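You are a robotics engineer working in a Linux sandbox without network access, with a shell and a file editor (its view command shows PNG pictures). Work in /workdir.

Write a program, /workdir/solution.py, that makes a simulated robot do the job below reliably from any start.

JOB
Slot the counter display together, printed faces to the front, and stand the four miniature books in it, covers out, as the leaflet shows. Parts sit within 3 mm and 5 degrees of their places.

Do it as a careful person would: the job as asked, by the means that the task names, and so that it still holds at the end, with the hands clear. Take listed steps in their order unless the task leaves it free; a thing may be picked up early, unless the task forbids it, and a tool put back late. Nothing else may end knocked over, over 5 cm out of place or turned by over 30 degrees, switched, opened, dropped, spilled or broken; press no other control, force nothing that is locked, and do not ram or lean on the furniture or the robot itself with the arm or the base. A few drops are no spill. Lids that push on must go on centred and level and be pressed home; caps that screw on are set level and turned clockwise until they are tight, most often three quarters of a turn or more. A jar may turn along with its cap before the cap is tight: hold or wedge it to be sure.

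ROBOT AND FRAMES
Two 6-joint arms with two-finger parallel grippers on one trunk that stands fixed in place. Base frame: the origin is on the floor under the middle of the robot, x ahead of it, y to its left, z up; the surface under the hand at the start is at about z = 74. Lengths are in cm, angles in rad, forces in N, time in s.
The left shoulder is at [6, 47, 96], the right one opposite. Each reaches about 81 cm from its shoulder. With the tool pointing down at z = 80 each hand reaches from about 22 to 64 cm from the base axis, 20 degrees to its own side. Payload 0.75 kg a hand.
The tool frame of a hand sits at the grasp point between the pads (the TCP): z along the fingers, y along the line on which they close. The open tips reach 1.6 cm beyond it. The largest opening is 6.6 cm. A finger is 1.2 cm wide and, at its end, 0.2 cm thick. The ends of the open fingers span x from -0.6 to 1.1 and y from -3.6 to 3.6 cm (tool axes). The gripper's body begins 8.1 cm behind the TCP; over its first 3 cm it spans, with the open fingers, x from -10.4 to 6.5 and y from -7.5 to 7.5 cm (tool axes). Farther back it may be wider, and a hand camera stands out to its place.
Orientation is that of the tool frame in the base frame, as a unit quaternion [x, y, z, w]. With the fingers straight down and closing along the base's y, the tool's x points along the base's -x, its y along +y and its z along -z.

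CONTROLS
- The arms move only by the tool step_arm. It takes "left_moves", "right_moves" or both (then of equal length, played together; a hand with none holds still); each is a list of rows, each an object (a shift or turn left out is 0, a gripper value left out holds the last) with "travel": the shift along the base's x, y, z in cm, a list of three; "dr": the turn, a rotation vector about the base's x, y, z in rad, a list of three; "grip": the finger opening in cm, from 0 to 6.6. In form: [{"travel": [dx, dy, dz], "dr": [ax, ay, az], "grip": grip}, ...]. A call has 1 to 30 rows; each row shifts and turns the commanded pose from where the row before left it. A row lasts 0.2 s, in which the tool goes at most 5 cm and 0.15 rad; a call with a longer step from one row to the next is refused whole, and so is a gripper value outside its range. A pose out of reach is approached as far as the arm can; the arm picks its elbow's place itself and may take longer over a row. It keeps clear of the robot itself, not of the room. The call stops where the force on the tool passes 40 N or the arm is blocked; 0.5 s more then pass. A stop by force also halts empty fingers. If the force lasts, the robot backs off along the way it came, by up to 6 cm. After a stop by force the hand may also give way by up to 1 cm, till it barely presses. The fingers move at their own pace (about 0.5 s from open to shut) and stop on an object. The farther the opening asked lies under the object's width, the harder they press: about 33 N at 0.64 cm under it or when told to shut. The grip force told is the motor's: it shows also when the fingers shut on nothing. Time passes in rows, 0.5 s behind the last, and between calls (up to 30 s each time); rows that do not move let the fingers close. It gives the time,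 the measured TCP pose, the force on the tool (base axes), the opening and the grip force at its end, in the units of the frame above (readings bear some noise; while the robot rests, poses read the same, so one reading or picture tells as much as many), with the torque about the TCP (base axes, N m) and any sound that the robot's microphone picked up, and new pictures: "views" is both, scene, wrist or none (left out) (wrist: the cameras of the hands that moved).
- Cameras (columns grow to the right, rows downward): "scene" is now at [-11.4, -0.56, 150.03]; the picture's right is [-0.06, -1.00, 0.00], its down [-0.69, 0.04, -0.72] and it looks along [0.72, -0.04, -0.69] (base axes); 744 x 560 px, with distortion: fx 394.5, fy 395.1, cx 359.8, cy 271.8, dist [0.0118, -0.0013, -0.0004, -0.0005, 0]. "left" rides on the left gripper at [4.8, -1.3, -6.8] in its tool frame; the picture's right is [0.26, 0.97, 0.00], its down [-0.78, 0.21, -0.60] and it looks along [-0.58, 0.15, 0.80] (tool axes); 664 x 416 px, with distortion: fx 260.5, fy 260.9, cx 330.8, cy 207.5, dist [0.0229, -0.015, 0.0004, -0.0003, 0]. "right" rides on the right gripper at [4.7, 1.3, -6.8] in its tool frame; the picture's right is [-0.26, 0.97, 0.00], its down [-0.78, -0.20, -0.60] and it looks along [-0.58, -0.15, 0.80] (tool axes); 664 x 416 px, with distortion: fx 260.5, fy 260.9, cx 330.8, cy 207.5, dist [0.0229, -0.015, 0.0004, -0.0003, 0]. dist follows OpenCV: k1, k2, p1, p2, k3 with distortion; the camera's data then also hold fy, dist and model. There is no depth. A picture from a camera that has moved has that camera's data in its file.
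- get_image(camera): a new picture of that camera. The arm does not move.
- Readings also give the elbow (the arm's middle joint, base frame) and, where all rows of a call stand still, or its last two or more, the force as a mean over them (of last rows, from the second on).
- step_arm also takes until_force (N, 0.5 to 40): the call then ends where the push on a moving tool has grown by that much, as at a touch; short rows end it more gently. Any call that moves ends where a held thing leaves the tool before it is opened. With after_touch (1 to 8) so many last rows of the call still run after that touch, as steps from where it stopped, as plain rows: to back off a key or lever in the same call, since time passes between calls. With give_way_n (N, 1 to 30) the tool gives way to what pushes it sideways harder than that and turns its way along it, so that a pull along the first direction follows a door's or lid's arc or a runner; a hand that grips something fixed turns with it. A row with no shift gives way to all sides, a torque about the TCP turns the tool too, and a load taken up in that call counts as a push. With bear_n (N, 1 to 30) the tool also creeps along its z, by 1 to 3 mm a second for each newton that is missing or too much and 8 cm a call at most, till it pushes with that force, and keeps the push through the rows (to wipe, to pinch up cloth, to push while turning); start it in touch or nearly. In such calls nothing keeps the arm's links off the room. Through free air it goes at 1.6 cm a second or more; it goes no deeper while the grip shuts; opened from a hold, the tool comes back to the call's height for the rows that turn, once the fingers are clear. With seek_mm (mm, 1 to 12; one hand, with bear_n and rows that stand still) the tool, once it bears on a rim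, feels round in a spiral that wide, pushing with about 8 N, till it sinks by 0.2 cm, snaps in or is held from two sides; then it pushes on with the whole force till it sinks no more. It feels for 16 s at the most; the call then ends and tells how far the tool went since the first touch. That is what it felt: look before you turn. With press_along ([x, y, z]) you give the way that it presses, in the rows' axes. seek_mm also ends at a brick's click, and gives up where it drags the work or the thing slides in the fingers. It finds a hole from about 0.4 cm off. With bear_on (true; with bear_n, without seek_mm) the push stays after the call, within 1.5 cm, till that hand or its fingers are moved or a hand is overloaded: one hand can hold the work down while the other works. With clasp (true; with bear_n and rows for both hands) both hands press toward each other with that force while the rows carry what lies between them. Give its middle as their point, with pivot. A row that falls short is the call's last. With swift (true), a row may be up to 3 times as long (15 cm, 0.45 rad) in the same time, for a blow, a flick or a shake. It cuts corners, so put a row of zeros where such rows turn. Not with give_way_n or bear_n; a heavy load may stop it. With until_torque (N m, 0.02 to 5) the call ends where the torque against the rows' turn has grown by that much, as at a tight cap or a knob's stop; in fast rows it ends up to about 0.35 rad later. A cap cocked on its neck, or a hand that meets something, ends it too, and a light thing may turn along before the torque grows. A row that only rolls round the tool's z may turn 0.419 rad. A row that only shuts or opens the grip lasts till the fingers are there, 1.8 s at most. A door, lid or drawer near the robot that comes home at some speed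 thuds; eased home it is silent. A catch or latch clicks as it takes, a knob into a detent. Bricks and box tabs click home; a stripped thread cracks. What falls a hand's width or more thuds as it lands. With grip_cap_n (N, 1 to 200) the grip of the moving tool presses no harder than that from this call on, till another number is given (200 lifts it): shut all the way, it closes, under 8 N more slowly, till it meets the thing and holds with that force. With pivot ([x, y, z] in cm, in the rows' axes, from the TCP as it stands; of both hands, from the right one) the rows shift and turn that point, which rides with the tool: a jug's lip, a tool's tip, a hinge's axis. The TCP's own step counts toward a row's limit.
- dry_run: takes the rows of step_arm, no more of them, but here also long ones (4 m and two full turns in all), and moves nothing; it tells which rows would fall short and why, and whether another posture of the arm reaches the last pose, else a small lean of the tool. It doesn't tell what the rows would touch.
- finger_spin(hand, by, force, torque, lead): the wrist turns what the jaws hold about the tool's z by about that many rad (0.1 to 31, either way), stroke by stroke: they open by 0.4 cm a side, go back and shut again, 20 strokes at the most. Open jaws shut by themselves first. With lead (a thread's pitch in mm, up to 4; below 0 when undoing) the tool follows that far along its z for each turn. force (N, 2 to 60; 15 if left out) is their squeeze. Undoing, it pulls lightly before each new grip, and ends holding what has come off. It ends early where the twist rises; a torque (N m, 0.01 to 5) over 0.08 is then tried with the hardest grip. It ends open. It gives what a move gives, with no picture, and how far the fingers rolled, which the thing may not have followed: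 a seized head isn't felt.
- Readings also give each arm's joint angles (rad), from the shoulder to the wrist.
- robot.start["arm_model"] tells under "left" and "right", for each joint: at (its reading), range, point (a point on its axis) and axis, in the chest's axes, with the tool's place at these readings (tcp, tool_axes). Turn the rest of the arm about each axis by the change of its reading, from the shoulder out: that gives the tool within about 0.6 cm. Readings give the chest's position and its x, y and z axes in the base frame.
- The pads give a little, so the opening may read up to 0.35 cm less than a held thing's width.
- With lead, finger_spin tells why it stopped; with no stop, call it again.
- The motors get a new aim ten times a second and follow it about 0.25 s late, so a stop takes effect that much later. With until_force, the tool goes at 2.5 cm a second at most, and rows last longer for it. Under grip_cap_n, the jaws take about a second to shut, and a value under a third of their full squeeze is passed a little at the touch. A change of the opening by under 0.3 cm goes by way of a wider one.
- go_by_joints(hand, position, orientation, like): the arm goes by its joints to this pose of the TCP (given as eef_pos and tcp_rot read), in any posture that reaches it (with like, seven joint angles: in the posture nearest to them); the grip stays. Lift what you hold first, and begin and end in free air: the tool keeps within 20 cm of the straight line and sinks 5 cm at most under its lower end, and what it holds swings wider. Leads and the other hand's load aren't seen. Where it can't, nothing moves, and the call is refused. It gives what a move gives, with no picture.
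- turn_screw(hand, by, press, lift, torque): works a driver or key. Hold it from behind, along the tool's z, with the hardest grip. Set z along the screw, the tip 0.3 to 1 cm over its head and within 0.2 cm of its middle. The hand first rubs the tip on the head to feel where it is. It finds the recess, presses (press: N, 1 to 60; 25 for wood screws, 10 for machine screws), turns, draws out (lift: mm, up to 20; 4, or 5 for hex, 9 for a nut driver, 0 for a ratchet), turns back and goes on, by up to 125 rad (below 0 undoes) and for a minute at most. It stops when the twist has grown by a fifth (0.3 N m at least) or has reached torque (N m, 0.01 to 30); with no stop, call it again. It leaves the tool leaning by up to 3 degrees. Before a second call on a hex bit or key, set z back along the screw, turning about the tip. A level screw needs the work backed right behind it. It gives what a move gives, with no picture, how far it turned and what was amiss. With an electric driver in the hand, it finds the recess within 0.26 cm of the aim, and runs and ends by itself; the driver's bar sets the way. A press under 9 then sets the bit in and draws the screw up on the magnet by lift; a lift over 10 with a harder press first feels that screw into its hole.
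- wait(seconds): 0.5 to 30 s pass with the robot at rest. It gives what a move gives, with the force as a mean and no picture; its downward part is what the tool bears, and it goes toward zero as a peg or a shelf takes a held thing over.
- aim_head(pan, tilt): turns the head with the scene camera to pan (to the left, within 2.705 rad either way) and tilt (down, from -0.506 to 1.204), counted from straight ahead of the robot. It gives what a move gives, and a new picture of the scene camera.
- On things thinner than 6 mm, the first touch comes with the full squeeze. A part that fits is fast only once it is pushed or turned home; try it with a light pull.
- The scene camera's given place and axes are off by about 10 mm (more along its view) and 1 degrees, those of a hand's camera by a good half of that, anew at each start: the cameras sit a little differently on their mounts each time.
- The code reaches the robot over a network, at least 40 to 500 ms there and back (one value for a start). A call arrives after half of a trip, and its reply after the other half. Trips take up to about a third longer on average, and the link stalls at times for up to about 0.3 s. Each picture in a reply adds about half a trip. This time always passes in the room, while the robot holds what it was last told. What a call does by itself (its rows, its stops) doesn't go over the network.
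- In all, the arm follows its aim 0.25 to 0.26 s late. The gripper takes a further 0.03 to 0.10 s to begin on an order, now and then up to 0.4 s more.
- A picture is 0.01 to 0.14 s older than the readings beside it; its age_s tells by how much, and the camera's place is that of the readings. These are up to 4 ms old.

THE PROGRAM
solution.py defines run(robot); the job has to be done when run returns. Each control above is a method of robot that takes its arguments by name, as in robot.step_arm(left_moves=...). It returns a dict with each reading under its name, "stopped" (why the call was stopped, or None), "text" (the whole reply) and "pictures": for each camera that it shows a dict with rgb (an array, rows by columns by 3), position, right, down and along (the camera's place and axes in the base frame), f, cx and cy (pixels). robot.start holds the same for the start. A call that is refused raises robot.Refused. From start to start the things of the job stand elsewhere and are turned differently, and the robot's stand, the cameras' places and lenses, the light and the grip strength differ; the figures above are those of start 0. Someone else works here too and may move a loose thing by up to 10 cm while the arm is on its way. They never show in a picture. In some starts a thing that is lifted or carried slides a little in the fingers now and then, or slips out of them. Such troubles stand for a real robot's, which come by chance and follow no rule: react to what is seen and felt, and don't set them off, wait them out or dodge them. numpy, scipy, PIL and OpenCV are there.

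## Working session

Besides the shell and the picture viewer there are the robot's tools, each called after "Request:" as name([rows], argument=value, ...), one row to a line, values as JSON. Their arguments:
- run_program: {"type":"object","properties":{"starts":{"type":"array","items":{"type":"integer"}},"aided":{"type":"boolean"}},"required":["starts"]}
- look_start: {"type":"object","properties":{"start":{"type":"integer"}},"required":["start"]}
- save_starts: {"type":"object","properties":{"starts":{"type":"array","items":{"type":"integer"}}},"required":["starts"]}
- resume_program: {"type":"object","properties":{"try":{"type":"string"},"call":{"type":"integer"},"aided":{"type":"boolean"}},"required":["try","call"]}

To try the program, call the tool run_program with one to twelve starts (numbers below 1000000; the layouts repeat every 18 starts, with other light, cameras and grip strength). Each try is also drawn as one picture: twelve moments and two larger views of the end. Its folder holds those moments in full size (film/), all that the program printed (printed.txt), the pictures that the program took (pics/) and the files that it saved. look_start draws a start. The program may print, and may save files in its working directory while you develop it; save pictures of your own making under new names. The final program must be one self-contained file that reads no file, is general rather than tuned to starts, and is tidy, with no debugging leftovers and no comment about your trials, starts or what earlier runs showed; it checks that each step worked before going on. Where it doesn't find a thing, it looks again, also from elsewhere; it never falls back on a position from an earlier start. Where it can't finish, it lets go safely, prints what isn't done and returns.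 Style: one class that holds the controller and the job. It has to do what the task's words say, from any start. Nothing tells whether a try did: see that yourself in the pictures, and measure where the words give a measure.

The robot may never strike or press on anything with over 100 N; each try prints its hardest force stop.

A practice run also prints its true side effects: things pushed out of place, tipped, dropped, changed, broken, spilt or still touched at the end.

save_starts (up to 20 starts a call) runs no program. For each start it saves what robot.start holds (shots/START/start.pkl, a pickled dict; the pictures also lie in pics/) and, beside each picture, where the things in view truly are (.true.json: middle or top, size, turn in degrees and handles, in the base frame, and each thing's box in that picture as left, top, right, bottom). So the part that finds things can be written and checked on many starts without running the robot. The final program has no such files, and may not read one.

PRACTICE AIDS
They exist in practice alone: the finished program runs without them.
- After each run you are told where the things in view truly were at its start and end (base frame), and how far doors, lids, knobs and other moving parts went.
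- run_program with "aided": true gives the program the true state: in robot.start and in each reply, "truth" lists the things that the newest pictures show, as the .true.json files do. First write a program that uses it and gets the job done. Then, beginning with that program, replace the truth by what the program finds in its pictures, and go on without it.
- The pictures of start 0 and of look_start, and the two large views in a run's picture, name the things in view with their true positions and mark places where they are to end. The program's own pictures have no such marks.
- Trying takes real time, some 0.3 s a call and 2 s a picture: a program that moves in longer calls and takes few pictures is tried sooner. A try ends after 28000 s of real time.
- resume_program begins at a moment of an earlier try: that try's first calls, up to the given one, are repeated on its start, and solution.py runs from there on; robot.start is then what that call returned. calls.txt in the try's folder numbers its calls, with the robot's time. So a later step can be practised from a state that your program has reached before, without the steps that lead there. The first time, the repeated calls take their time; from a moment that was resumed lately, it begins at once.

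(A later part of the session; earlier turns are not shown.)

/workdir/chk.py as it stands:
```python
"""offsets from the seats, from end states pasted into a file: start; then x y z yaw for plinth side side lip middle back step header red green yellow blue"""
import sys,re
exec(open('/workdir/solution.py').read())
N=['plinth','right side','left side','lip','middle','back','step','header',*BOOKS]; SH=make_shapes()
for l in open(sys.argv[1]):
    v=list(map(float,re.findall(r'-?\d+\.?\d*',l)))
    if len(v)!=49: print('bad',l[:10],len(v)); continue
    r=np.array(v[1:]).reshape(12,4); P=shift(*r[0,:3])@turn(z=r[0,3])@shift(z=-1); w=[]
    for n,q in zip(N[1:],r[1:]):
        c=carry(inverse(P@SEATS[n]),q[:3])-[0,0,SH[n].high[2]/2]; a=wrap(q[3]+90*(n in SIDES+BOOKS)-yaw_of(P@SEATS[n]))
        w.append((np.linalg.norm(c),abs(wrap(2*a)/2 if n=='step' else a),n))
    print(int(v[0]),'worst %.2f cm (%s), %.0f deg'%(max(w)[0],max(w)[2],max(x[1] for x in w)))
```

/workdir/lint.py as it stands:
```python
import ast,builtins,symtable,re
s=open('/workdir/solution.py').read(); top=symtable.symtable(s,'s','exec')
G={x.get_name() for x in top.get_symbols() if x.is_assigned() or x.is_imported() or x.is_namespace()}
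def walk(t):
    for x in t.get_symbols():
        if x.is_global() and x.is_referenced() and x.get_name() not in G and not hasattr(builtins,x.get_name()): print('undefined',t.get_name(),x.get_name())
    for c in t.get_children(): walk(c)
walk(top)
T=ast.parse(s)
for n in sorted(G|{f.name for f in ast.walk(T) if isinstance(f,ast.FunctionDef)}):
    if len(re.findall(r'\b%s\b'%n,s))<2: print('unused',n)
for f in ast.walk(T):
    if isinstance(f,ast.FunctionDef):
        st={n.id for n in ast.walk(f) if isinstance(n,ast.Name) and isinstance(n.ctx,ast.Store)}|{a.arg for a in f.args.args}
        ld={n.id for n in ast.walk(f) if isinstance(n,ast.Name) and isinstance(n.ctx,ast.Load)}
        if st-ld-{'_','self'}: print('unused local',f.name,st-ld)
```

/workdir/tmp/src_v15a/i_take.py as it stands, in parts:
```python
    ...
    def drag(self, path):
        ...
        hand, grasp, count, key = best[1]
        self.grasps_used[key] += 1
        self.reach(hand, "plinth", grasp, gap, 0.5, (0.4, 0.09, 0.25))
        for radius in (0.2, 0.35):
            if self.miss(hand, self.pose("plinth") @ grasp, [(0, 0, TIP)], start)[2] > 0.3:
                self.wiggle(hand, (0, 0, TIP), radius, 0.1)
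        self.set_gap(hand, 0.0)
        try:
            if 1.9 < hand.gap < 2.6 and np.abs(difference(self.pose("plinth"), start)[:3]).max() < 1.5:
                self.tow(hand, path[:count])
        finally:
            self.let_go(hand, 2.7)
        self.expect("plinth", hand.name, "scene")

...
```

```bash
cd /workdir; sed -i 's/if 1.9 < hand.gap < 2.6 and/if 2.15 < hand.gap < 2.6 and/' src/i_take.py && ./build.py && python3 lint.py; cp solution.py tmp/final_v16.py; cp -r src tmp/src_v16; diff tmp/final_v15.py solution.py; wc solution.py
```

```text
unused __init__
unused local finger_scores {'edges'}
2101c2101
<             if 1.9 < hand.gap < 2.6 and np.abs(difference(self.pose("plinth"), start)[:3]).max() < 1.5:
---
>             if 2.15 < hand.gap < 2.6 and np.abs(difference(self.pose("plinth"), start)[:3]).max() < 1.5:
  2577  17088 137863 solution.py
```

Request:
run_program(starts=[201,202,203,204,205,206,207,208,209,210,211,212])

```text
start 201: the program ran to its end; ended at 799 s after 474 calls; force stops 0; side effects: none; picture: runs/041_start201/film.png
truly, at the start (base frame, cm): display plinth middle [48.7, -12.1, 75.0], turned -24.0 degrees; side panel middle [53.4, 17.2, 82.5], turned -93.0 degrees; side panel middle [53.0, 10.2, 82.5], turned -93.0 degrees; front lip middle [33.6, -45.3, 76.6], turned -77.0 degrees; middle panel middle [52.9, -41.0, 79.2], turned -77.0 degrees; back panel middle [58.5, -39.7, 83.3], turned -77.0 degrees; card step middle [31.8, -16.6, 77.0], turned -86.0 degrees; header sign middle [46.8, -42.4, 78.8], turned -77.0 degrees; red miniature book middle [43.7, 10.8, 78.9], turned -19.0 degrees; green miniature book middle [36.6, 19.8, 78.9], turned 177.0 degrees; yellow miniature book middle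 [43.1, 19.4, 78.9], turned 177.0 degrees; blue miniature book middle [36.0, 10.4, 78.9], turned 177.0 degrees; side panel holder middle [47.3, 14.5, 75.1], turned -93.0 degrees; cross panel holder middle [46.3, -42.5, 75.0], turned -77.0 degrees; counter display leaflet middle [77.2, -18.7, 87.3], turned -89.0 degrees
truly, at the end (base frame, cm): display plinth middle [35.9, -8.4, 75.0], turned -146.0 degrees; side panel middle [29.6, -12.6, 82.3], turned -146.0 degrees; side panel middle [42.1, -4.2, 82.3], turned -146.0 degrees; front lip middle [33.3, -4.6, 77.8], turned -146.0 degrees; middle panel middle [35.4, -7.7, 80.4], turned -146.0 degrees; back panel middle [38.0, -11.6, 84.5], turned -146.0 degrees; card step middle [36.7, -9.7, 79.0], turned 34.0 degrees; header sign middle [38.0, -11.6, 95.0], turned -146.0 degrees; red miniature book middle [39.7, -7.5, 86.1], turned 124.0 degrees; green miniature book middle [33.8, -11.6, 86.1], turned 124.0 degrees; yellow miniature book middle [37.3, -4.1, 80.1], turned 124.0 degrees; blue miniature book middle [31.5, -8.1, 80.1], turned 125.0 degrees; cross panel holder middle [46.2, -42.5, 75.0], turned -77.0 degrees; side panel holder middle [47.3, 14.5, 75.1], turned -93.0 degrees
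The display is assembled and the books are in it.

start 202: the program ran to its end; ended at 834 s after 497 calls; force stops 0; side effects: none; picture: runs/041_start202/film.png
truly, at the start (base frame, cm): display plinth middle [46.2, -12.7, 75.0], turned 173.0 degrees; side panel middle [59.8, 14.6, 82.5], turned -100.0 degrees; side panel middle [58.6, 7.7, 82.5], turned -100.0 degrees; front lip middle [41.2, -39.8, 76.6], turned -77.0 degrees; middle panel middle [60.5, -35.4, 79.2], turned -77.0 degrees; back panel middle [66.1, -34.2, 83.3], turned -77.0 degrees; card step middle [43.9, -31.2, 77.8], turned 99.0 degrees; header sign middle [54.3, -36.8, 78.8], turned -77.0 degrees; red miniature book middle [48.1, 8.6, 78.9], turned 170.0 degrees; green miniature book middle [43.3, 18.9, 78.9], turned 170.0 degrees; yellow miniature book middle [49.7, 17.9, 78.9], turned 170.0 degrees; blue miniature book middle [41.2, 7.1, 78.9], turned 158.0 degrees; side panel holder middle [53.4, 12.5, 75.1], turned -100.0 degrees; cross panel holder middle [53.8, -36.9, 75.0], turned -77.0 degrees
truly, at the end (base frame, cm): display plinth middle [41.3, -11.1, 75.0], turned -151.0 degrees; side panel middle [34.7, -14.8, 82.3], turned -151.0 degrees; side panel middle [47.9, -7.5, 82.3], turned -151.0 degrees; front lip middle [39.1, -7.1, 77.8], turned -151.0 degrees; middle panel middle [40.9, -10.4, 80.4], turned -151.0 degrees; back panel middle [43.1, -14.5, 84.5], turned -151.0 degrees; card step middle [42.0, -12.4, 79.0], turned -151.0 degrees; header sign middle [43.1, -14.6, 95.0], turned -151.0 degrees; red miniature book middle [45.3, -10.7, 86.1], turned 119.0 degrees; green miniature book middle [38.8, -14.2, 86.1], turned 119.0 degrees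; yellow miniature book middle [43.3, -7.2, 80.1], turned 119.0 degrees; blue miniature book middle [36.8, -10.4, 80.1], turned 119.0 degrees; cross panel holder middle [53.8, -36.9, 75.0], turned -77.0 degrees; side panel holder middle [53.4, 12.5, 75.1], turned -100.0 degrees
The display is assembled and the books are in it.

start 203: the program ran to its end; ended at 945 s after 560 calls; force stops 0; side effects: none; picture: runs/041_start203/film.png
truly, at the start (base frame, cm): display plinth middle [47.7, -5.4, 75.0], turned 22.0 degrees; side panel middle [51.5, 21.5, 82.5], turned -89.0 degrees; side panel middle [51.6, 14.5, 82.5], turned -89.0 degrees; front lip middle [34.6, -36.3, 76.6], turned -83.0 degrees; middle panel middle [54.2, -33.9, 79.2], turned -83.0 degrees; back panel middle [60.0, -33.3, 83.3], turned -83.0 degrees; card step middle [41.7, -43.5, 77.8], turned -64.0 degrees; header sign middle [48.0, -34.7, 78.8], turned -83.0 degrees; red miniature book middle [41.1, 13.6, 78.9], turned -179.0 degrees; green miniature book middle [34.4, 20.8, 78.9], turned 57.0 degrees; yellow miniature book middle [41.0, 23.0, 78.9], turned -179.0 degrees; blue miniature book middle [34.6, 13.5, 78.9], turned -179.0 degrees; cross panel holder middle [47.5, -34.7, 75.0], turned -83.0 degrees; side panel holder middle [45.5, 18.3, 75.1], turned -89.0 degrees
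truly, at the end (base frame, cm): display plinth middle [35.1, -5.5, 75.0], turned -144.0 degrees; side panel middle [29.0, -9.9, 82.3], turned -144.0 degrees; side panel middle [41.2, -1.1, 82.3], turned -144.0 degrees; front lip middle [32.4, -1.7, 77.8], turned -144.0 degrees; middle panel middle [34.6, -4.9, 80.4], turned -144.0 degrees; back panel middle [37.3, -8.6, 84.5], turned -144.0 degrees; card step middle [36.0, -6.7, 79.0], turned 36.0 degrees; header sign middle [37.3, -8.6, 95.0], turned -144.0 degrees; red miniature book middle [38.9, -4.5, 86.1], turned 127.0 degrees; green miniature book middle [33.1, -8.8, 86.1], turned 126.0 degrees; yellow miniature book middle [36.3, -1.2, 80.1], turned 126.0 degrees; blue miniature book middle [30.5, -5.3, 80.1], turned 126.0 degrees; cross panel holder middle [47.4, -34.8, 75.0], turned -83.0 degrees; side panel holder middle [45.5, 18.3, 75.1], turned -89.0 degrees
The display is assembled and the books are in it.

start 204: the program ran to its end; ended at 790 s after 459 calls; force stops 0; side effects: none; picture: runs/041_start204/film.png
truly, at the start (base frame, cm): display plinth middle [53.1, -3.4, 75.0], turned -61.0 degrees; side panel middle [51.5, 26.9, 82.5], turned -95.0 degrees; side panel middle [50.9, 19.9, 82.5], turned -95.0 degrees; front lip middle [35.3, -32.1, 76.6], turned -89.0 degrees; middle panel middle [55.1, -31.6, 79.2], turned -89.0 degrees; back panel middle [60.9, -31.5, 83.3], turned -89.0 degrees; card step middle [30.3, -41.4, 77.0], turned 89.0 degrees; header sign middle [48.8, -31.8, 78.8], turned -89.0 degrees; red miniature book middle [40.4, 20.1, 78.9], turned 175.0 degrees; green miniature book middle [34.8, 30.1, 78.9], turned 175.0 degrees; yellow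 miniature book middle [41.2, 29.5, 78.9], turned 175.0 degrees; blue miniature book middle [35.1, 18.7, 78.9], turned -180.0 degrees; side panel holder middle [45.3, 24.4, 75.1], turned -95.0 degrees; cross panel holder middle [48.3, -31.8, 75.0], turned -89.0 degrees; counter display leaflet middle [76.3, 5.2, 87.3], turned -90.0 degrees
truly, at the end (base frame, cm): display plinth middle [36.1, -5.4, 75.0], turned -145.0 degrees; side panel middle [30.0, -9.7, 82.3], turned -145.0 degrees; side panel middle [42.2, -1.1, 82.3], turned -145.0 degrees; front lip middle [33.5, -1.6, 77.8], turned -145.0 degrees; middle panel middle [35.6, -4.7, 80.4], turned -145.0 degrees; back panel middle [38.3, -8.5, 84.5], turned -145.0 degrees; card step middle [37.0, -6.6, 79.0], turned -145.0 degrees; header sign middle [38.2, -8.5, 95.0], turned -145.0 degrees; red miniature book middle [40.0, -4.5, 86.1], turned 126.0 degrees; green miniature book middle [34.1, -8.6, 86.1], turned 126.0 degrees; yellow miniature book middle [37.5, -1.1, 80.1], turned 125.0 degrees; blue miniature book middle [31.6, -5.3, 80.1], turned 125.0 degrees; cross panel holder middle [48.3, -31.8, 75.0], turned -89.0 degrees; side panel holder middle [45.3, 24.4, 75.1], turned -95.0 degrees
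Trouble: the step is not where it was
Trouble: the left arm was stopped: stopped in row 6 (left hand): the held thing left the tool; the commanded pose is now the measured one
The display is assembled and the books are in it.

start 205: the program ran to its end; ended at 867 s after 495 calls; force stops 0; side effects: none; picture: runs/041_start205/film.png
truly, at the start (base frame, cm): display plinth middle [49.1, -9.3, 75.0], turned -114.0 degrees; side panel middle [47.6, 22.1, 82.5], turned -93.0 degrees; side panel middle [47.3, 15.1, 82.5], turned -93.0 degrees; front lip middle [29.5, -38.8, 76.6], turned -80.0 degrees; middle panel middle [49.0, -35.4, 79.2], turned -80.0 degrees; back panel middle [54.7, -34.3, 83.3], turned -80.0 degrees; card step middle [32.2, -9.2, 77.0], turned -84.0 degrees; header sign middle [42.8, -36.5, 78.8], turned -80.0 degrees; red miniature book middle [36.7, 14.9, 78.9], turned 177.0 degrees; green miniature book middle [30.7, 24.6, 78.9], turned 177.0 degrees; yellow miniature book middle [37.2, 24.2, 78.9], turned 177.0 degrees; blue miniature book middle [30.2, 15.2, 78.9], turned 177.0 degrees; cross panel holder middle [42.3, -36.5, 75.0], turned -80.0 degrees; side panel holder middle [41.5, 19.3, 75.1], turned -93.0 degrees; counter display leaflet middle [72.7, -6.3, 87.3], turned -87.0 degrees
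truly, at the end (base frame, cm): display plinth middle [36.4, -6.0, 75.0], turned -150.0 degrees; side panel middle [29.9, -9.8, 82.3], turned -150.0 degrees; side panel middle [42.9, -2.3, 82.3], turned -150.0 degrees; front lip middle [34.1, -2.1, 77.8], turned -150.0 degrees; middle panel middle [36.0, -5.4, 80.4], turned -150.0 degrees; back panel middle [38.3, -9.4, 84.5], turned -150.0 degrees; card step middle [37.3, -7.4, 79.0], turned 30.0 degrees; header sign middle [38.3, -9.3, 95.0], turned -150.0 degrees; red miniature book middle [40.2, -5.5, 86.1], turned 121.0 degrees; green miniature book middle [34.0, -9.1, 86.1], turned 121.0 degrees; yellow miniature book middle [38.1, -1.8, 80.1], turned 121.0 degrees; blue miniature book middle [31.9, -5.4, 80.1], turned 121.0 degrees; cross panel holder middle [42.3, -36.6, 75.0], turned -80.0 degrees; side panel holder middle [41.5, 19.3, 75.1], turned -93.0 degrees
The display is assembled and the books are in it.

start 206: the program ran to its end; ended at 811 s after 497 calls; force stops 0; side effects: none; picture: runs/041_start206/film.png
truly, at the start (base frame, cm): display plinth middle [46.6, -2.2, 75.0], turned -87.0 degrees; side panel middle [59.5, 24.3, 82.5], turned -102.0 degrees; side panel middle [58.0, 17.4, 82.5], turned -102.0 degrees; front lip middle [39.8, -30.3, 76.6], turned -80.0 degrees; middle panel middle [59.3, -26.9, 79.2], turned -80.0 degrees; back panel middle [65.0, -25.9, 83.3], turned -80.0 degrees; card step middle [44.0, -24.8, 77.8], turned 108.0 degrees; header sign middle [53.1, -28.0, 78.8], turned -80.0 degrees; red miniature book middle [47.6, 18.8, 78.9], turned 168.0 degrees; green miniature book middle [43.2, 29.4, 78.9], turned 168.0 degrees;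 yellow miniature book middle [49.6, 28.0, 78.9], turned 168.0 degrees; blue miniature book middle [39.8, 19.1, 78.9], turned -106.0 degrees; cross panel holder middle [52.6, -28.0, 75.0], turned -80.0 degrees; side panel holder middle [53.0, 22.5, 75.1], turned -102.0 degrees
truly, at the end (base frame, cm): display plinth middle [40.7, -5.0, 75.0], turned -145.0 degrees; side panel middle [34.6, -9.3, 82.3], turned -145.0 degrees; side panel middle [46.8, -0.7, 82.3], turned -145.0 degrees; front lip middle [38.0, -1.3, 77.8], turned -145.0 degrees; middle panel middle [40.3, -4.3, 80.4], turned -145.0 degrees; back panel middle [42.9, -8.1, 84.5], turned -145.0 degrees; card step middle [41.5, -6.2, 79.0], turned -145.0 degrees; header sign middle [42.8, -8.2, 95.0], turned -145.0 degrees; red miniature book middle [44.4, -4.1, 86.1], turned 125.0 degrees; green miniature book middle [38.6, -8.3, 86.1], turned 125.0 degrees; yellow miniature book middle [42.1, -0.7, 80.1], turned 125.0 degrees; blue miniature book middle [36.2, -4.9, 80.1], turned 126.0 degrees; cross panel holder middle [52.5, -28.1, 75.0], turned -80.0 degrees; side panel holder middle [53.0, 22.5, 75.1], turned -102.0 degrees
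The display is assembled and the books are in it.

start 207: the program ran to its end; ended at 875 s after 501 calls; force stops 0; side effects: none; picture: runs/041_start207/film.png
truly, at the start (base frame, cm): display plinth middle [48.4, -0.6, 75.0], turned 148.0 degrees; side panel middle [47.6, 27.0, 82.5], turned -95.0 degrees; side panel middle [47.1, 20.0, 82.5], turned -95.0 degrees; front lip middle [28.3, -27.9, 76.6], turned -85.0 degrees; middle panel middle [48.0, -26.2, 79.2], turned -85.0 degrees; back panel middle [53.8, -25.7, 83.3], turned -85.0 degrees; card step middle [34.8, -27.3, 77.8], turned -85.0 degrees; header sign middle [41.8, -26.7, 78.8], turned -85.0 degrees; red miniature book middle [36.5, 20.0, 78.9], turned 175.0 degrees; green miniature book middle [30.8, 29.9, 78.9], turned 175.0 degrees; yellow miniature book middle [37.3, 29.4, 78.9], turned 175.0 degrees; blue miniature book middle [30.1, 20.5, 78.9], turned 175.0 degrees; side panel holder middle [41.4, 24.4, 75.1], turned -95.0 degrees; cross panel holder middle [41.3, -26.8, 75.0], turned -85.0 degrees; counter display leaflet middle [72.4, -3.5, 87.3], turned -91.0 degrees
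truly, at the end (base frame, cm): display plinth middle [34.9, -2.8, 75.0], turned -148.0 degrees; side panel middle [28.5, -6.8, 82.3], turned -148.0 degrees; side panel middle [41.3, 1.2, 82.3], turned -148.0 degrees; front lip middle [32.5, 1.1, 77.8], turned -148.0 degrees; middle panel middle [34.5, -2.1, 80.4], turned -148.0 degrees; back panel middle [36.9, -6.0, 84.5], turned -148.0 degrees; card step middle [35.8, -4.1, 79.0], turned 32.0 degrees; header sign middle [36.8, -6.1, 95.0], turned -148.0 degrees; red miniature book middle [38.7, -2.1, 86.1], turned 123.0 degrees; green miniature book middle [32.6, -6.0, 86.1], turned 122.0 degrees; yellow miniature book middle [36.7, 1.3, 80.1], turned 122.0 degrees; blue miniature book middle [30.4, -2.4, 80.1], turned 122.0 degrees; cross panel holder middle [41.3, -26.8, 75.0], turned -85.0 degrees; side panel holder middle [41.4, 24.4, 75.1], turned -95.0 degrees
The display is assembled and the books are in it.

start 208: the program ran to its end; ended at 115 s after 76 calls; force stops 0; side effects: display side is still touched; picture: runs/041_start208/film.png
truly, at the start (base frame, cm): display plinth middle [46.4, 3.2, 75.0], turned -139.0 degrees; side panel middle [57.0, 32.1, 82.5], turned -84.0 degrees; side panel middle [57.8, 25.2, 82.5], turned -84.0 degrees; front lip middle [38.2, -25.5, 76.6], turned -83.0 degrees; middle panel middle [57.8, -23.2, 79.2], turned -83.0 degrees; back panel middle [63.6, -22.5, 83.3], turned -83.0 degrees; card step middle [45.1, -29.9, 77.8], turned -81.0 degrees; header sign middle [51.6, -23.9, 78.8], turned -83.0 degrees; red miniature book middle [47.5, 23.1, 78.9], turned -174.0 degrees; green miniature book middle [41.5, 33.4, 78.9], turned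 72.0 degrees; yellow miniature book middle [47.3, 34.3, 78.9], turned -161.0 degrees; blue miniature book middle [41.0, 22.4, 78.9], turned -174.0 degrees; side panel holder middle [51.4, 28.3, 75.1], turned -84.0 degrees; cross panel holder middle [51.1, -24.0, 75.0], turned -83.0 degrees
truly, at the end (base frame, cm): display plinth middle [41.0, -1.3, 75.0], turned -149.0 degrees; side panel middle [57.0, 32.1, 82.5], turned -84.0 degrees; side panel middle [51.0, 45.6, 81.0], turned 180.0 degrees; front lip middle [38.2, -25.5, 76.6], turned -83.0 degrees; middle panel middle [57.8, -23.2, 79.2], turned -83.0 degrees; back panel middle [63.6, -22.5, 83.3], turned -83.0 degrees; card step middle [45.1, -29.9, 77.8], turned -81.0 degrees; header sign middle [51.6, -23.9, 78.8], turned -83.0 degrees; red miniature book middle [47.5, 23.1, 78.9], turned -174.0 degrees; green miniature book middle [41.5, 33.4, 78.9], turned 72.0 degrees; yellow miniature book middle [47.3, 34.3, 78.9], turned -161.0 degrees; blue miniature book middle [41.0, 22.4, 78.9], turned -174.0 degrees; side panel holder middle [51.4, 28.3, 75.1], turned -84.0 degrees; cross panel holder middle [51.1, -24.0, 75.0], turned -83.0 degrees
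Trouble: the left hand cannot reach
Trouble: the left hand cannot reach
Trouble: the left hand cannot reach
Trouble: the left hand cannot reach
Trouble: the left hand cannot reach
Trouble: the left hand cannot reach
Trouble: the left hand cannot reach
Not in place: left side, right side, step, back, middle, lip, header, red, green, yellow, blue

start 209: the program ran to its end; ended at 786 s after 443 calls; force stops 0; side effects: none; picture: runs/041_start209/film.png
truly, at the start (base frame, cm): display plinth middle [46.5, -1.7, 75.0], turned -157.0 degrees; side panel middle [59.0, 27.8, 82.5], turned -86.0 degrees; side panel middle [59.4, 20.8, 82.5], turned -86.0 degrees; front lip middle [41.2, -27.4, 76.6], turned -103.0 degrees; middle panel middle [60.5, -31.7, 79.2], turned -103.0 degrees; back panel middle [66.1, -33.0, 83.3], turned -103.0 degrees; card step middle [47.5, -28.8, 77.8], turned -103.0 degrees; header sign middle [54.3, -30.4, 78.8], turned -103.0 degrees; red miniature book middle [49.0, 19.3, 78.9], turned -176.0 degrees; green miniature book middle [41.9, 28.2, 78.9], turned -176.0 degrees; yellow miniature book middle [48.4, 28.6, 78.9], turned -176.0 degrees; blue miniature book middle [42.5, 18.8, 78.9], turned -176.0 degrees; cross panel holder middle [53.8, -30.2, 75.0], turned -103.0 degrees
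truly, at the end (base frame, cm): display plinth middle [41.3, -5.9, 75.0], turned -148.0 degrees; side panel middle [34.9, -9.8, 82.3], turned -149.0 degrees; side panel middle [47.7, -2.0, 82.3], turned -149.0 degrees; front lip middle [38.9, -2.0, 77.8], turned -149.0 degrees; middle panel middle [40.9, -5.2, 80.4], turned -149.0 degrees; back panel middle [43.3, -9.1, 84.5], turned -149.0 degrees; card step middle [42.2, -7.2, 79.0], turned 32.0 degrees; header sign middle [43.3, -9.1, 95.0], turned -148.0 degrees; red miniature book middle [45.1, -5.3, 86.1], turned 122.0 degrees; green miniature book middle [39.0, -9.0, 86.1], turned 122.0 degrees; yellow miniature book middle [43.0, -1.7, 80.1], turned 122.0 degrees; blue miniature book middle [36.9, -5.5, 80.1], turned 122.0 degrees; cross panel holder middle [53.8, -30.2, 75.0], turned -103.0 degrees; side panel holder middle [53.2, 24.3, 75.1], turned -86.0 degrees
The display is assembled and the books are in it.

start 210: the program ran to its end; ended at 829 s after 471 calls; force stops 0; side effects: none; picture: runs/041_start210/film.png
truly, at the start (base frame, cm): display plinth middle [47.3, 0.0, 75.0], turned 40.0 degrees; side panel middle [53.9, 31.8, 82.5], turned -88.0 degrees; side panel middle [54.2, 24.8, 82.5], turned -88.0 degrees; front lip middle [34.5, -30.6, 76.6], turned -75.0 degrees; middle panel middle [53.6, -25.6, 79.2], turned -75.0 degrees; back panel middle [59.2, -24.1, 83.3], turned -75.0 degrees; card step middle [40.2, -27.5, 77.8], turned 98.0 degrees; header sign middle [47.5, -27.2, 78.8], turned -75.0 degrees; red miniature book middle [43.7, 23.6, 78.9], turned -178.0 degrees; green miniature book middle [35.3, 30.6, 78.9], turned -159.0 degrees; yellow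 miniature book middle [43.4, 33.0, 78.9], turned -178.0 degrees; blue miniature book middle [37.2, 23.3, 78.9], turned -178.0 degrees; cross panel holder middle [47.0, -27.3, 75.0], turned -75.0 degrees; side panel holder middle [48.1, 28.4, 75.1], turned -88.0 degrees
truly, at the end (base frame, cm): display plinth middle [35.6, -5.5, 75.0], turned -149.0 degrees; side panel middle [29.2, -9.4, 82.3], turned -149.0 degrees; side panel middle [42.0, -1.5, 82.3], turned -149.0 degrees; front lip middle [33.2, -1.5, 77.8], turned -149.0 degrees; middle panel middle [35.2, -4.8, 80.4], turned -149.0 degrees; back panel middle [37.5, -8.7, 84.5], turned -148.0 degrees; card step middle [36.5, -6.8, 79.0], turned -149.0 degrees; header sign middle [37.5, -8.7, 95.0], turned -148.0 degrees; red miniature book middle [39.5, -4.8, 86.1], turned 123.0 degrees; green miniature book middle [33.3, -8.5, 86.1], turned 123.0 degrees; yellow miniature book middle [37.2, -1.4, 80.1], turned 121.0 degrees; blue miniature book middle [31.1, -5.0, 80.1], turned 122.0 degrees; cross panel holder middle [46.9, -27.4, 75.0], turned -75.0 degrees; side panel holder middle [48.1, 28.4, 75.1], turned -88.0 degrees
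Trouble: the left arm was stopped: stopped in row 9 (left hand): the held thing left the tool; the commanded pose is now the measured one
The display is assembled and the books are in it.

start 211: the program ran to its end; ended at 874 s after 542 calls; force stops 0; side effects: none; picture: runs/041_start211/film.png
truly, at the start (base frame, cm): display plinth middle [42.6, 9.1, 75.0], turned -7.0 degrees; side panel middle [52.3, 34.9, 82.5], turned -84.0 degrees; side panel middle [52.9, 27.9, 82.5], turned -84.0 degrees; front lip middle [33.6, -20.2, 76.6], turned -91.0 degrees; middle panel middle [53.4, -20.4, 79.2], turned -91.0 degrees; back panel middle [59.2, -20.5, 83.3], turned -91.0 degrees; card step middle [36.1, -6.1, 77.0], turned 2.0 degrees; header sign middle [47.1, -20.3, 78.8], turned -91.0 degrees; red miniature book middle [42.6, 26.1, 78.9], turned -174.0 degrees; green miniature book middle [35.2, 34.8, 78.9], turned -174.0 degrees; yellow miniature book middle [41.6, 35.4, 78.9], turned -174.0 degrees; blue miniature book middle [36.1, 25.4, 78.9], turned -174.0 degrees; cross panel holder middle [46.6, -20.3, 75.0], turned -91.0 degrees; side panel holder middle [46.6, 31.2, 75.1], turned -84.0 degrees
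truly, at the end (base frame, cm): display plinth middle [36.8, 3.6, 75.0], turned -145.0 degrees; side panel middle [30.7, -0.7, 82.3], turned -145.0 degrees; side panel middle [42.9, 7.9, 82.3], turned -145.0 degrees; front lip middle [34.2, 7.4, 77.8], turned -145.0 degrees; middle panel middle [36.3, 4.2, 80.4], turned -145.0 degrees; back panel middle [39.0, 0.5, 84.5], turned -145.0 degrees; card step middle [37.8, 2.2, 79.0], turned -145.0 degrees; header sign middle [39.0, 0.6, 95.0], turned -145.0 degrees; red miniature book middle [40.6, 4.5, 86.1], turned 126.0 degrees; green miniature book middle [34.7, 0.3, 86.1], turned 126.0 degrees; yellow miniature book middle [38.3, 8.0, 80.1], turned 126.0 degrees; blue miniature book middle [32.4, 3.8, 80.1], turned 125.0 degrees; side panel holder middle [46.6, 31.2, 75.1], turned -84.0 degrees; cross panel holder middle [46.6, -20.3, 75.0], turned -91.0 degrees
Trouble: the step is not where it was
The display is assembled and the books are in it.

start 212: the program ran to its end; ended at 1223 s after 595 calls; force stops 0; side effects: none; picture: runs/041_start212/film.png
truly, at the start (base frame, cm): display plinth middle [54.1, 4.6, 75.0], turned -179.0 degrees; side panel middle [57.6, 31.8, 82.5], turned -83.0 degrees; side panel middle [58.5, 24.9, 82.5], turned -83.0 degrees; front lip middle [39.6, -17.4, 76.6], turned -103.0 degrees; middle panel middle [58.9, -21.7, 79.2], turned -103.0 degrees; back panel middle [64.5, -23.0, 83.3], turned -103.0 degrees; card step middle [45.4, -22.0, 77.8], turned -77.0 degrees; header sign middle [52.7, -20.3, 78.8], turned -103.0 degrees; red miniature book middle [48.2, 22.7, 78.9], turned -173.0 degrees; green miniature book middle [40.5, 31.2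, 78.9], turned -173.0 degrees; yellow miniature book middle [47.0, 32.0, 78.9], turned -173.0 degrees; blue miniature book middle [41.7, 21.8, 78.9], turned -173.0 degrees; cross panel holder middle [52.2, -20.2, 75.0], turned -103.0 degrees; side panel holder middle [52.1, 27.9, 75.1], turned -83.0 degrees
truly, at the end (base frame, cm): display plinth middle [38.9, 2.6, 75.0], turned -151.0 degrees; side panel middle [32.4, -1.0, 82.3], turned -151.0 degrees; side panel middle [45.5, 6.2, 82.3], turned -151.0 degrees; front lip middle [36.7, 6.6, 77.8], turned -151.0 degrees; middle panel middle [38.5, 3.3, 80.4], turned -151.0 degrees; back panel middle [40.8, -0.7, 84.5], turned -151.0 degrees; card step middle [39.7, 1.3, 79.0], turned 28.0 degrees; header sign middle [40.8, -0.8, 95.0], turned -151.0 degrees; red miniature book middle [42.8, 3.0, 86.1], turned 119.0 degrees; green miniature book middle [36.6, -0.4, 86.1], turned 119.0 degrees; yellow miniature book middle [40.7, 6.7, 80.1], turned 119.0 degrees; blue miniature book middle [34.5, 3.1, 80.1], turned 119.0 degrees; side panel holder middle [52.1, 27.9, 75.1], turned -83.0 degrees; cross panel holder middle [52.2, -20.2, 75.0], turned -103.0 degrees
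The display is assembled and the books are in it.
```

```bash
cd /workdir; cat > tmp/e041.txt <<'E'
201 35.9 -8.4 75.0 -146 29.6 -12.6 82.3 -146 42.1 -4.2 82.3 -146 33.3 -4.6 77.8 -146 35.4 -7.7 80.4 -146 38.0 -11.6 84.5 -146 36.7 -9.7 79.0 34 38.0 -11.6 95.0 -146 39.7 -7.5 86.1 124 33.8 -11.6 86.1 124 37.3 -4.1 80.1 124 31.5 -8.1 80.1 125
202 41.3 -11.1 75.0 -151 34.7 -14.8 82.3 -151 47.9 -7.5 82.3 -151 39.1 -7.1 77.8 -151 40.9 -10.4 80.4 -151 43.1 -14.5 84.5 -151 42.0 -12.4 79.0 -151 43.1 -14.6 95.0 -151 45.3 -10.7 86.1 119 38.8 -14.2 86.1 119 43.3 -7.2 80.1 119 36.8 -10.4 80.1 119
203 35.1 -5.5 75.0 -144 29.0 -9.9 82.3 -144 41.2 -1.1 82.3 -144 32.4 -1.7 77.8 -144 34.6 -4.9 80.4 -144 37.3 -8.6 84.5 -144 36.0 -6.7 79.0 36 37.3 -8.6 95.0 -144 38.9 -4.5 86.1 127 33.1 -8.8 86.1 126 36.3 -1.2 80.1 126 30.5 -5.3 80.1 126
204 36.1 -5.4 75.0 -145 30.0 -9.7 82.3 -145 42.2 -1.1 82.3 -145 33.5 -1.6 77.8 -145 35.6 -4.7 80.4 -145 38.3 -8.5 84.5 -145 37.0 -6.6 79.0 -145 38.2 -8.5 95.0 -145 40.0 -4.5 86.1 126 34.1 -8.6 86.1 126 37.5 -1.1 80.1 125 31.6 -5.3 80.1 125
205 36.4 -6.0 75.0 -150 29.9 -9.8 82.3 -150 42.9 -2.3 82.3 -150 34.1 -2.1 77.8 -150 36.0 -5.4 80.4 -150 38.3 -9.4 84.5 -150 37.3 -7.4 79.0 30 38.3 -9.3 95.0 -150 40.2 -5.5 86.1 121 34.0 -9.1 86.1 121 38.1 -1.8 80.1 121 31.9 -5.4 80.1 121
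206 40.7 -5.0 75.0 -145 34.6 -9.3 82.3 -145 46.8 -0.7 82.3 -145 38.0 -1.3 77.8 -145 40.3 -4.3 80.4 -145 42.9 -8.1 84.5 -145 41.5 -6.2 79.0 -145 42.8 -8.2 95.0 -145 44.4 -4.1 86.1 125 38.6 -8.3 86.1 125 42.1 -0.7 80.1 125 36.2 -4.9 80.1 126
207 34.9 -2.8 75.0 -148 28.5 -6.8 82.3 -148 41.3 1.2 82.3 -148 32.5 1.1 77.8 -148 34.5 -2.1 80.4 -148 36.9 -6.0 84.5 -148 35.8 -4.1 79.0 32 36.8 -6.1 95.0 -148 38.7 -2.1 86.1 123 32.6 -6.0 86.1 122 36.7 1.3 80.1 122 30.4 -2.4 80.1 122
209 41.3 -5.9 75.0 -148.5 34.9 -9.8 82.3 -149 47.7 -2.0 82.3 -149 38.9 -2.0 77.8 -149 40.9 -5.2 80.4 -149 43.3 -9.1 84.5 -149 42.2 -7.2 79.0 32 43.3 -9.1 95.0 -148 45.1 -5.3 86.1 122 39.0 -9.0 86.1 122 43.0 -1.7 80.1 122 36.9 -5.5 80.1 122
210 35.6 -5.5 75.0 -149 29.2 -9.4 82.3 -149 42.0 -1.5 82.3 -149 33.2 -1.5 77.8 -149 35.2 -4.8 80.4 -149 37.5 -8.7 84.5 -148 36.5 -6.8 79.0 -149 37.5 -8.7 95.0 -148 39.5 -4.8 86.1 123 33.3 -8.5 86.1 123 37.2 -1.4 80.1 121 31.1 -5.0 80.1 122
211 36.8 3.6 75.0 -145 30.7 -0.7 82.3 -145 42.9 7.9 82.3 -145 34.2 7.4 77.8 -145 36.3 4.2 80.4 -145 39.0 0.5 84.5 -145 37.8 2.2 79.0 -145 39.0 0.6 95.0 -145 40.6 4.5 86.1 126 34.7 0.3 86.1 126 38.3 8.0 80.1 126 32.4 3.8 80.1 125
212 38.9 2.6 75.0 -151 32.4 -1.0 82.3 -151 45.5 6.2 82.3 -151 36.7 6.6 77.8 -151 38.5 3.3 80.4 -151 40.8 -0.7 84.5 -151 39.7 1.3 79.0 28 40.8 -0.8 95.0 -151 42.8 3.0 86.1 119 36.6 -0.4 86.1 119 40.7 6.7 80.1 119 34.5 3.1 80.1 119
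E
python3 chk.py tmp/e041.txt; cat runs/041_start208/calls.txt | tail -50 | tr '\n' ';'; ls runs/041_start208/pics | grep png | tr '\n' ' '
```

```text
201 worst 0.13 cm (red), 1 deg
202 worst 0.23 cm (yellow), 0 deg
203 worst 0.20 cm (blue), 1 deg
204 worst 0.13 cm (green), 1 deg
205 worst 0.18 cm (step), 1 deg
206 worst 0.13 cm (red), 1 deg
207 worst 0.18 cm (yellow), 1 deg
209 worst 0.12 cm (step), 0 deg
210 worst 0.14 cm (green), 2 deg
211 worst 0.22 cm (step), 1 deg
212 worst 0.13 cm (green), 1 deg
27 50.3 s step_arm;28 52.1 s step_arm;29 52.2 s get_image;30 52.3 s get_image;31 56.3 s step_arm;32 59.7 s step_arm;33 59.7 s get_image;34 59.9 s get_image;35 62.5 s step_arm;36 62.6 s get_image;37 62.7 s get_image;38 68.2 s step_arm;39 69.2 s step_arm;40 71.0 s step_arm;41 76.6 s step_arm;42 79.5 s step_arm;43 79.6 s get_image;44 79.7 s get_image;45 81.6 s wait;46 83.6 s step_arm;47 88.4 s step_arm;48 88.5 s get_image;49 88.6 s get_image;50 88.7 s get_image;51 90.8 s wait;52 90.9 s get_image;53 91.0 s get_image;54 91.1 s get_image;55 93.2 s wait;56 93.3 s get_image;57 93.4 s get_image;58 93.6 s get_image;59 95.7 s wait;60 95.7 s get_image;61 95.9 s get_image;62 96.0 s get_image;63 98.0 s wait;64 98.1 s get_image;65 98.2 s get_image;66 98.4 s get_image;67 100.5 s wait;68 100.6 s get_image;69 100.7 s get_image;70 100.8 s get_image;71 102.9 s wait;72 109.8 s step_arm;73 112.2 s step_arm;74 112.2 s get_image;75 112.3 s get_image;76 115.0 s step_arm;000_left.png 000_right.png 000_scene.png 001_scene.png 007_left.png 008_right.png 009_scene.png 010_left.png 011_right.png 014_right.png 015_scene.png 017_right.png 018_scene.png 035_right.png 036_scene.png 040_left.png 041_scene.png 043_left.png 044_scene.png 052_left.png 053_right.png 059_scene.png 060_left.png 061_right.png 063_scene.png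 064_left.png 065_right.png 067_scene.png 068_left.png 069_right.png 071_scene.png 072_left.png 073_right.png 075_scene.png 076_left.png 077_right.png 079_scene.png 080_left.png 081_right.png 086_left.png 087_scene.png 
```

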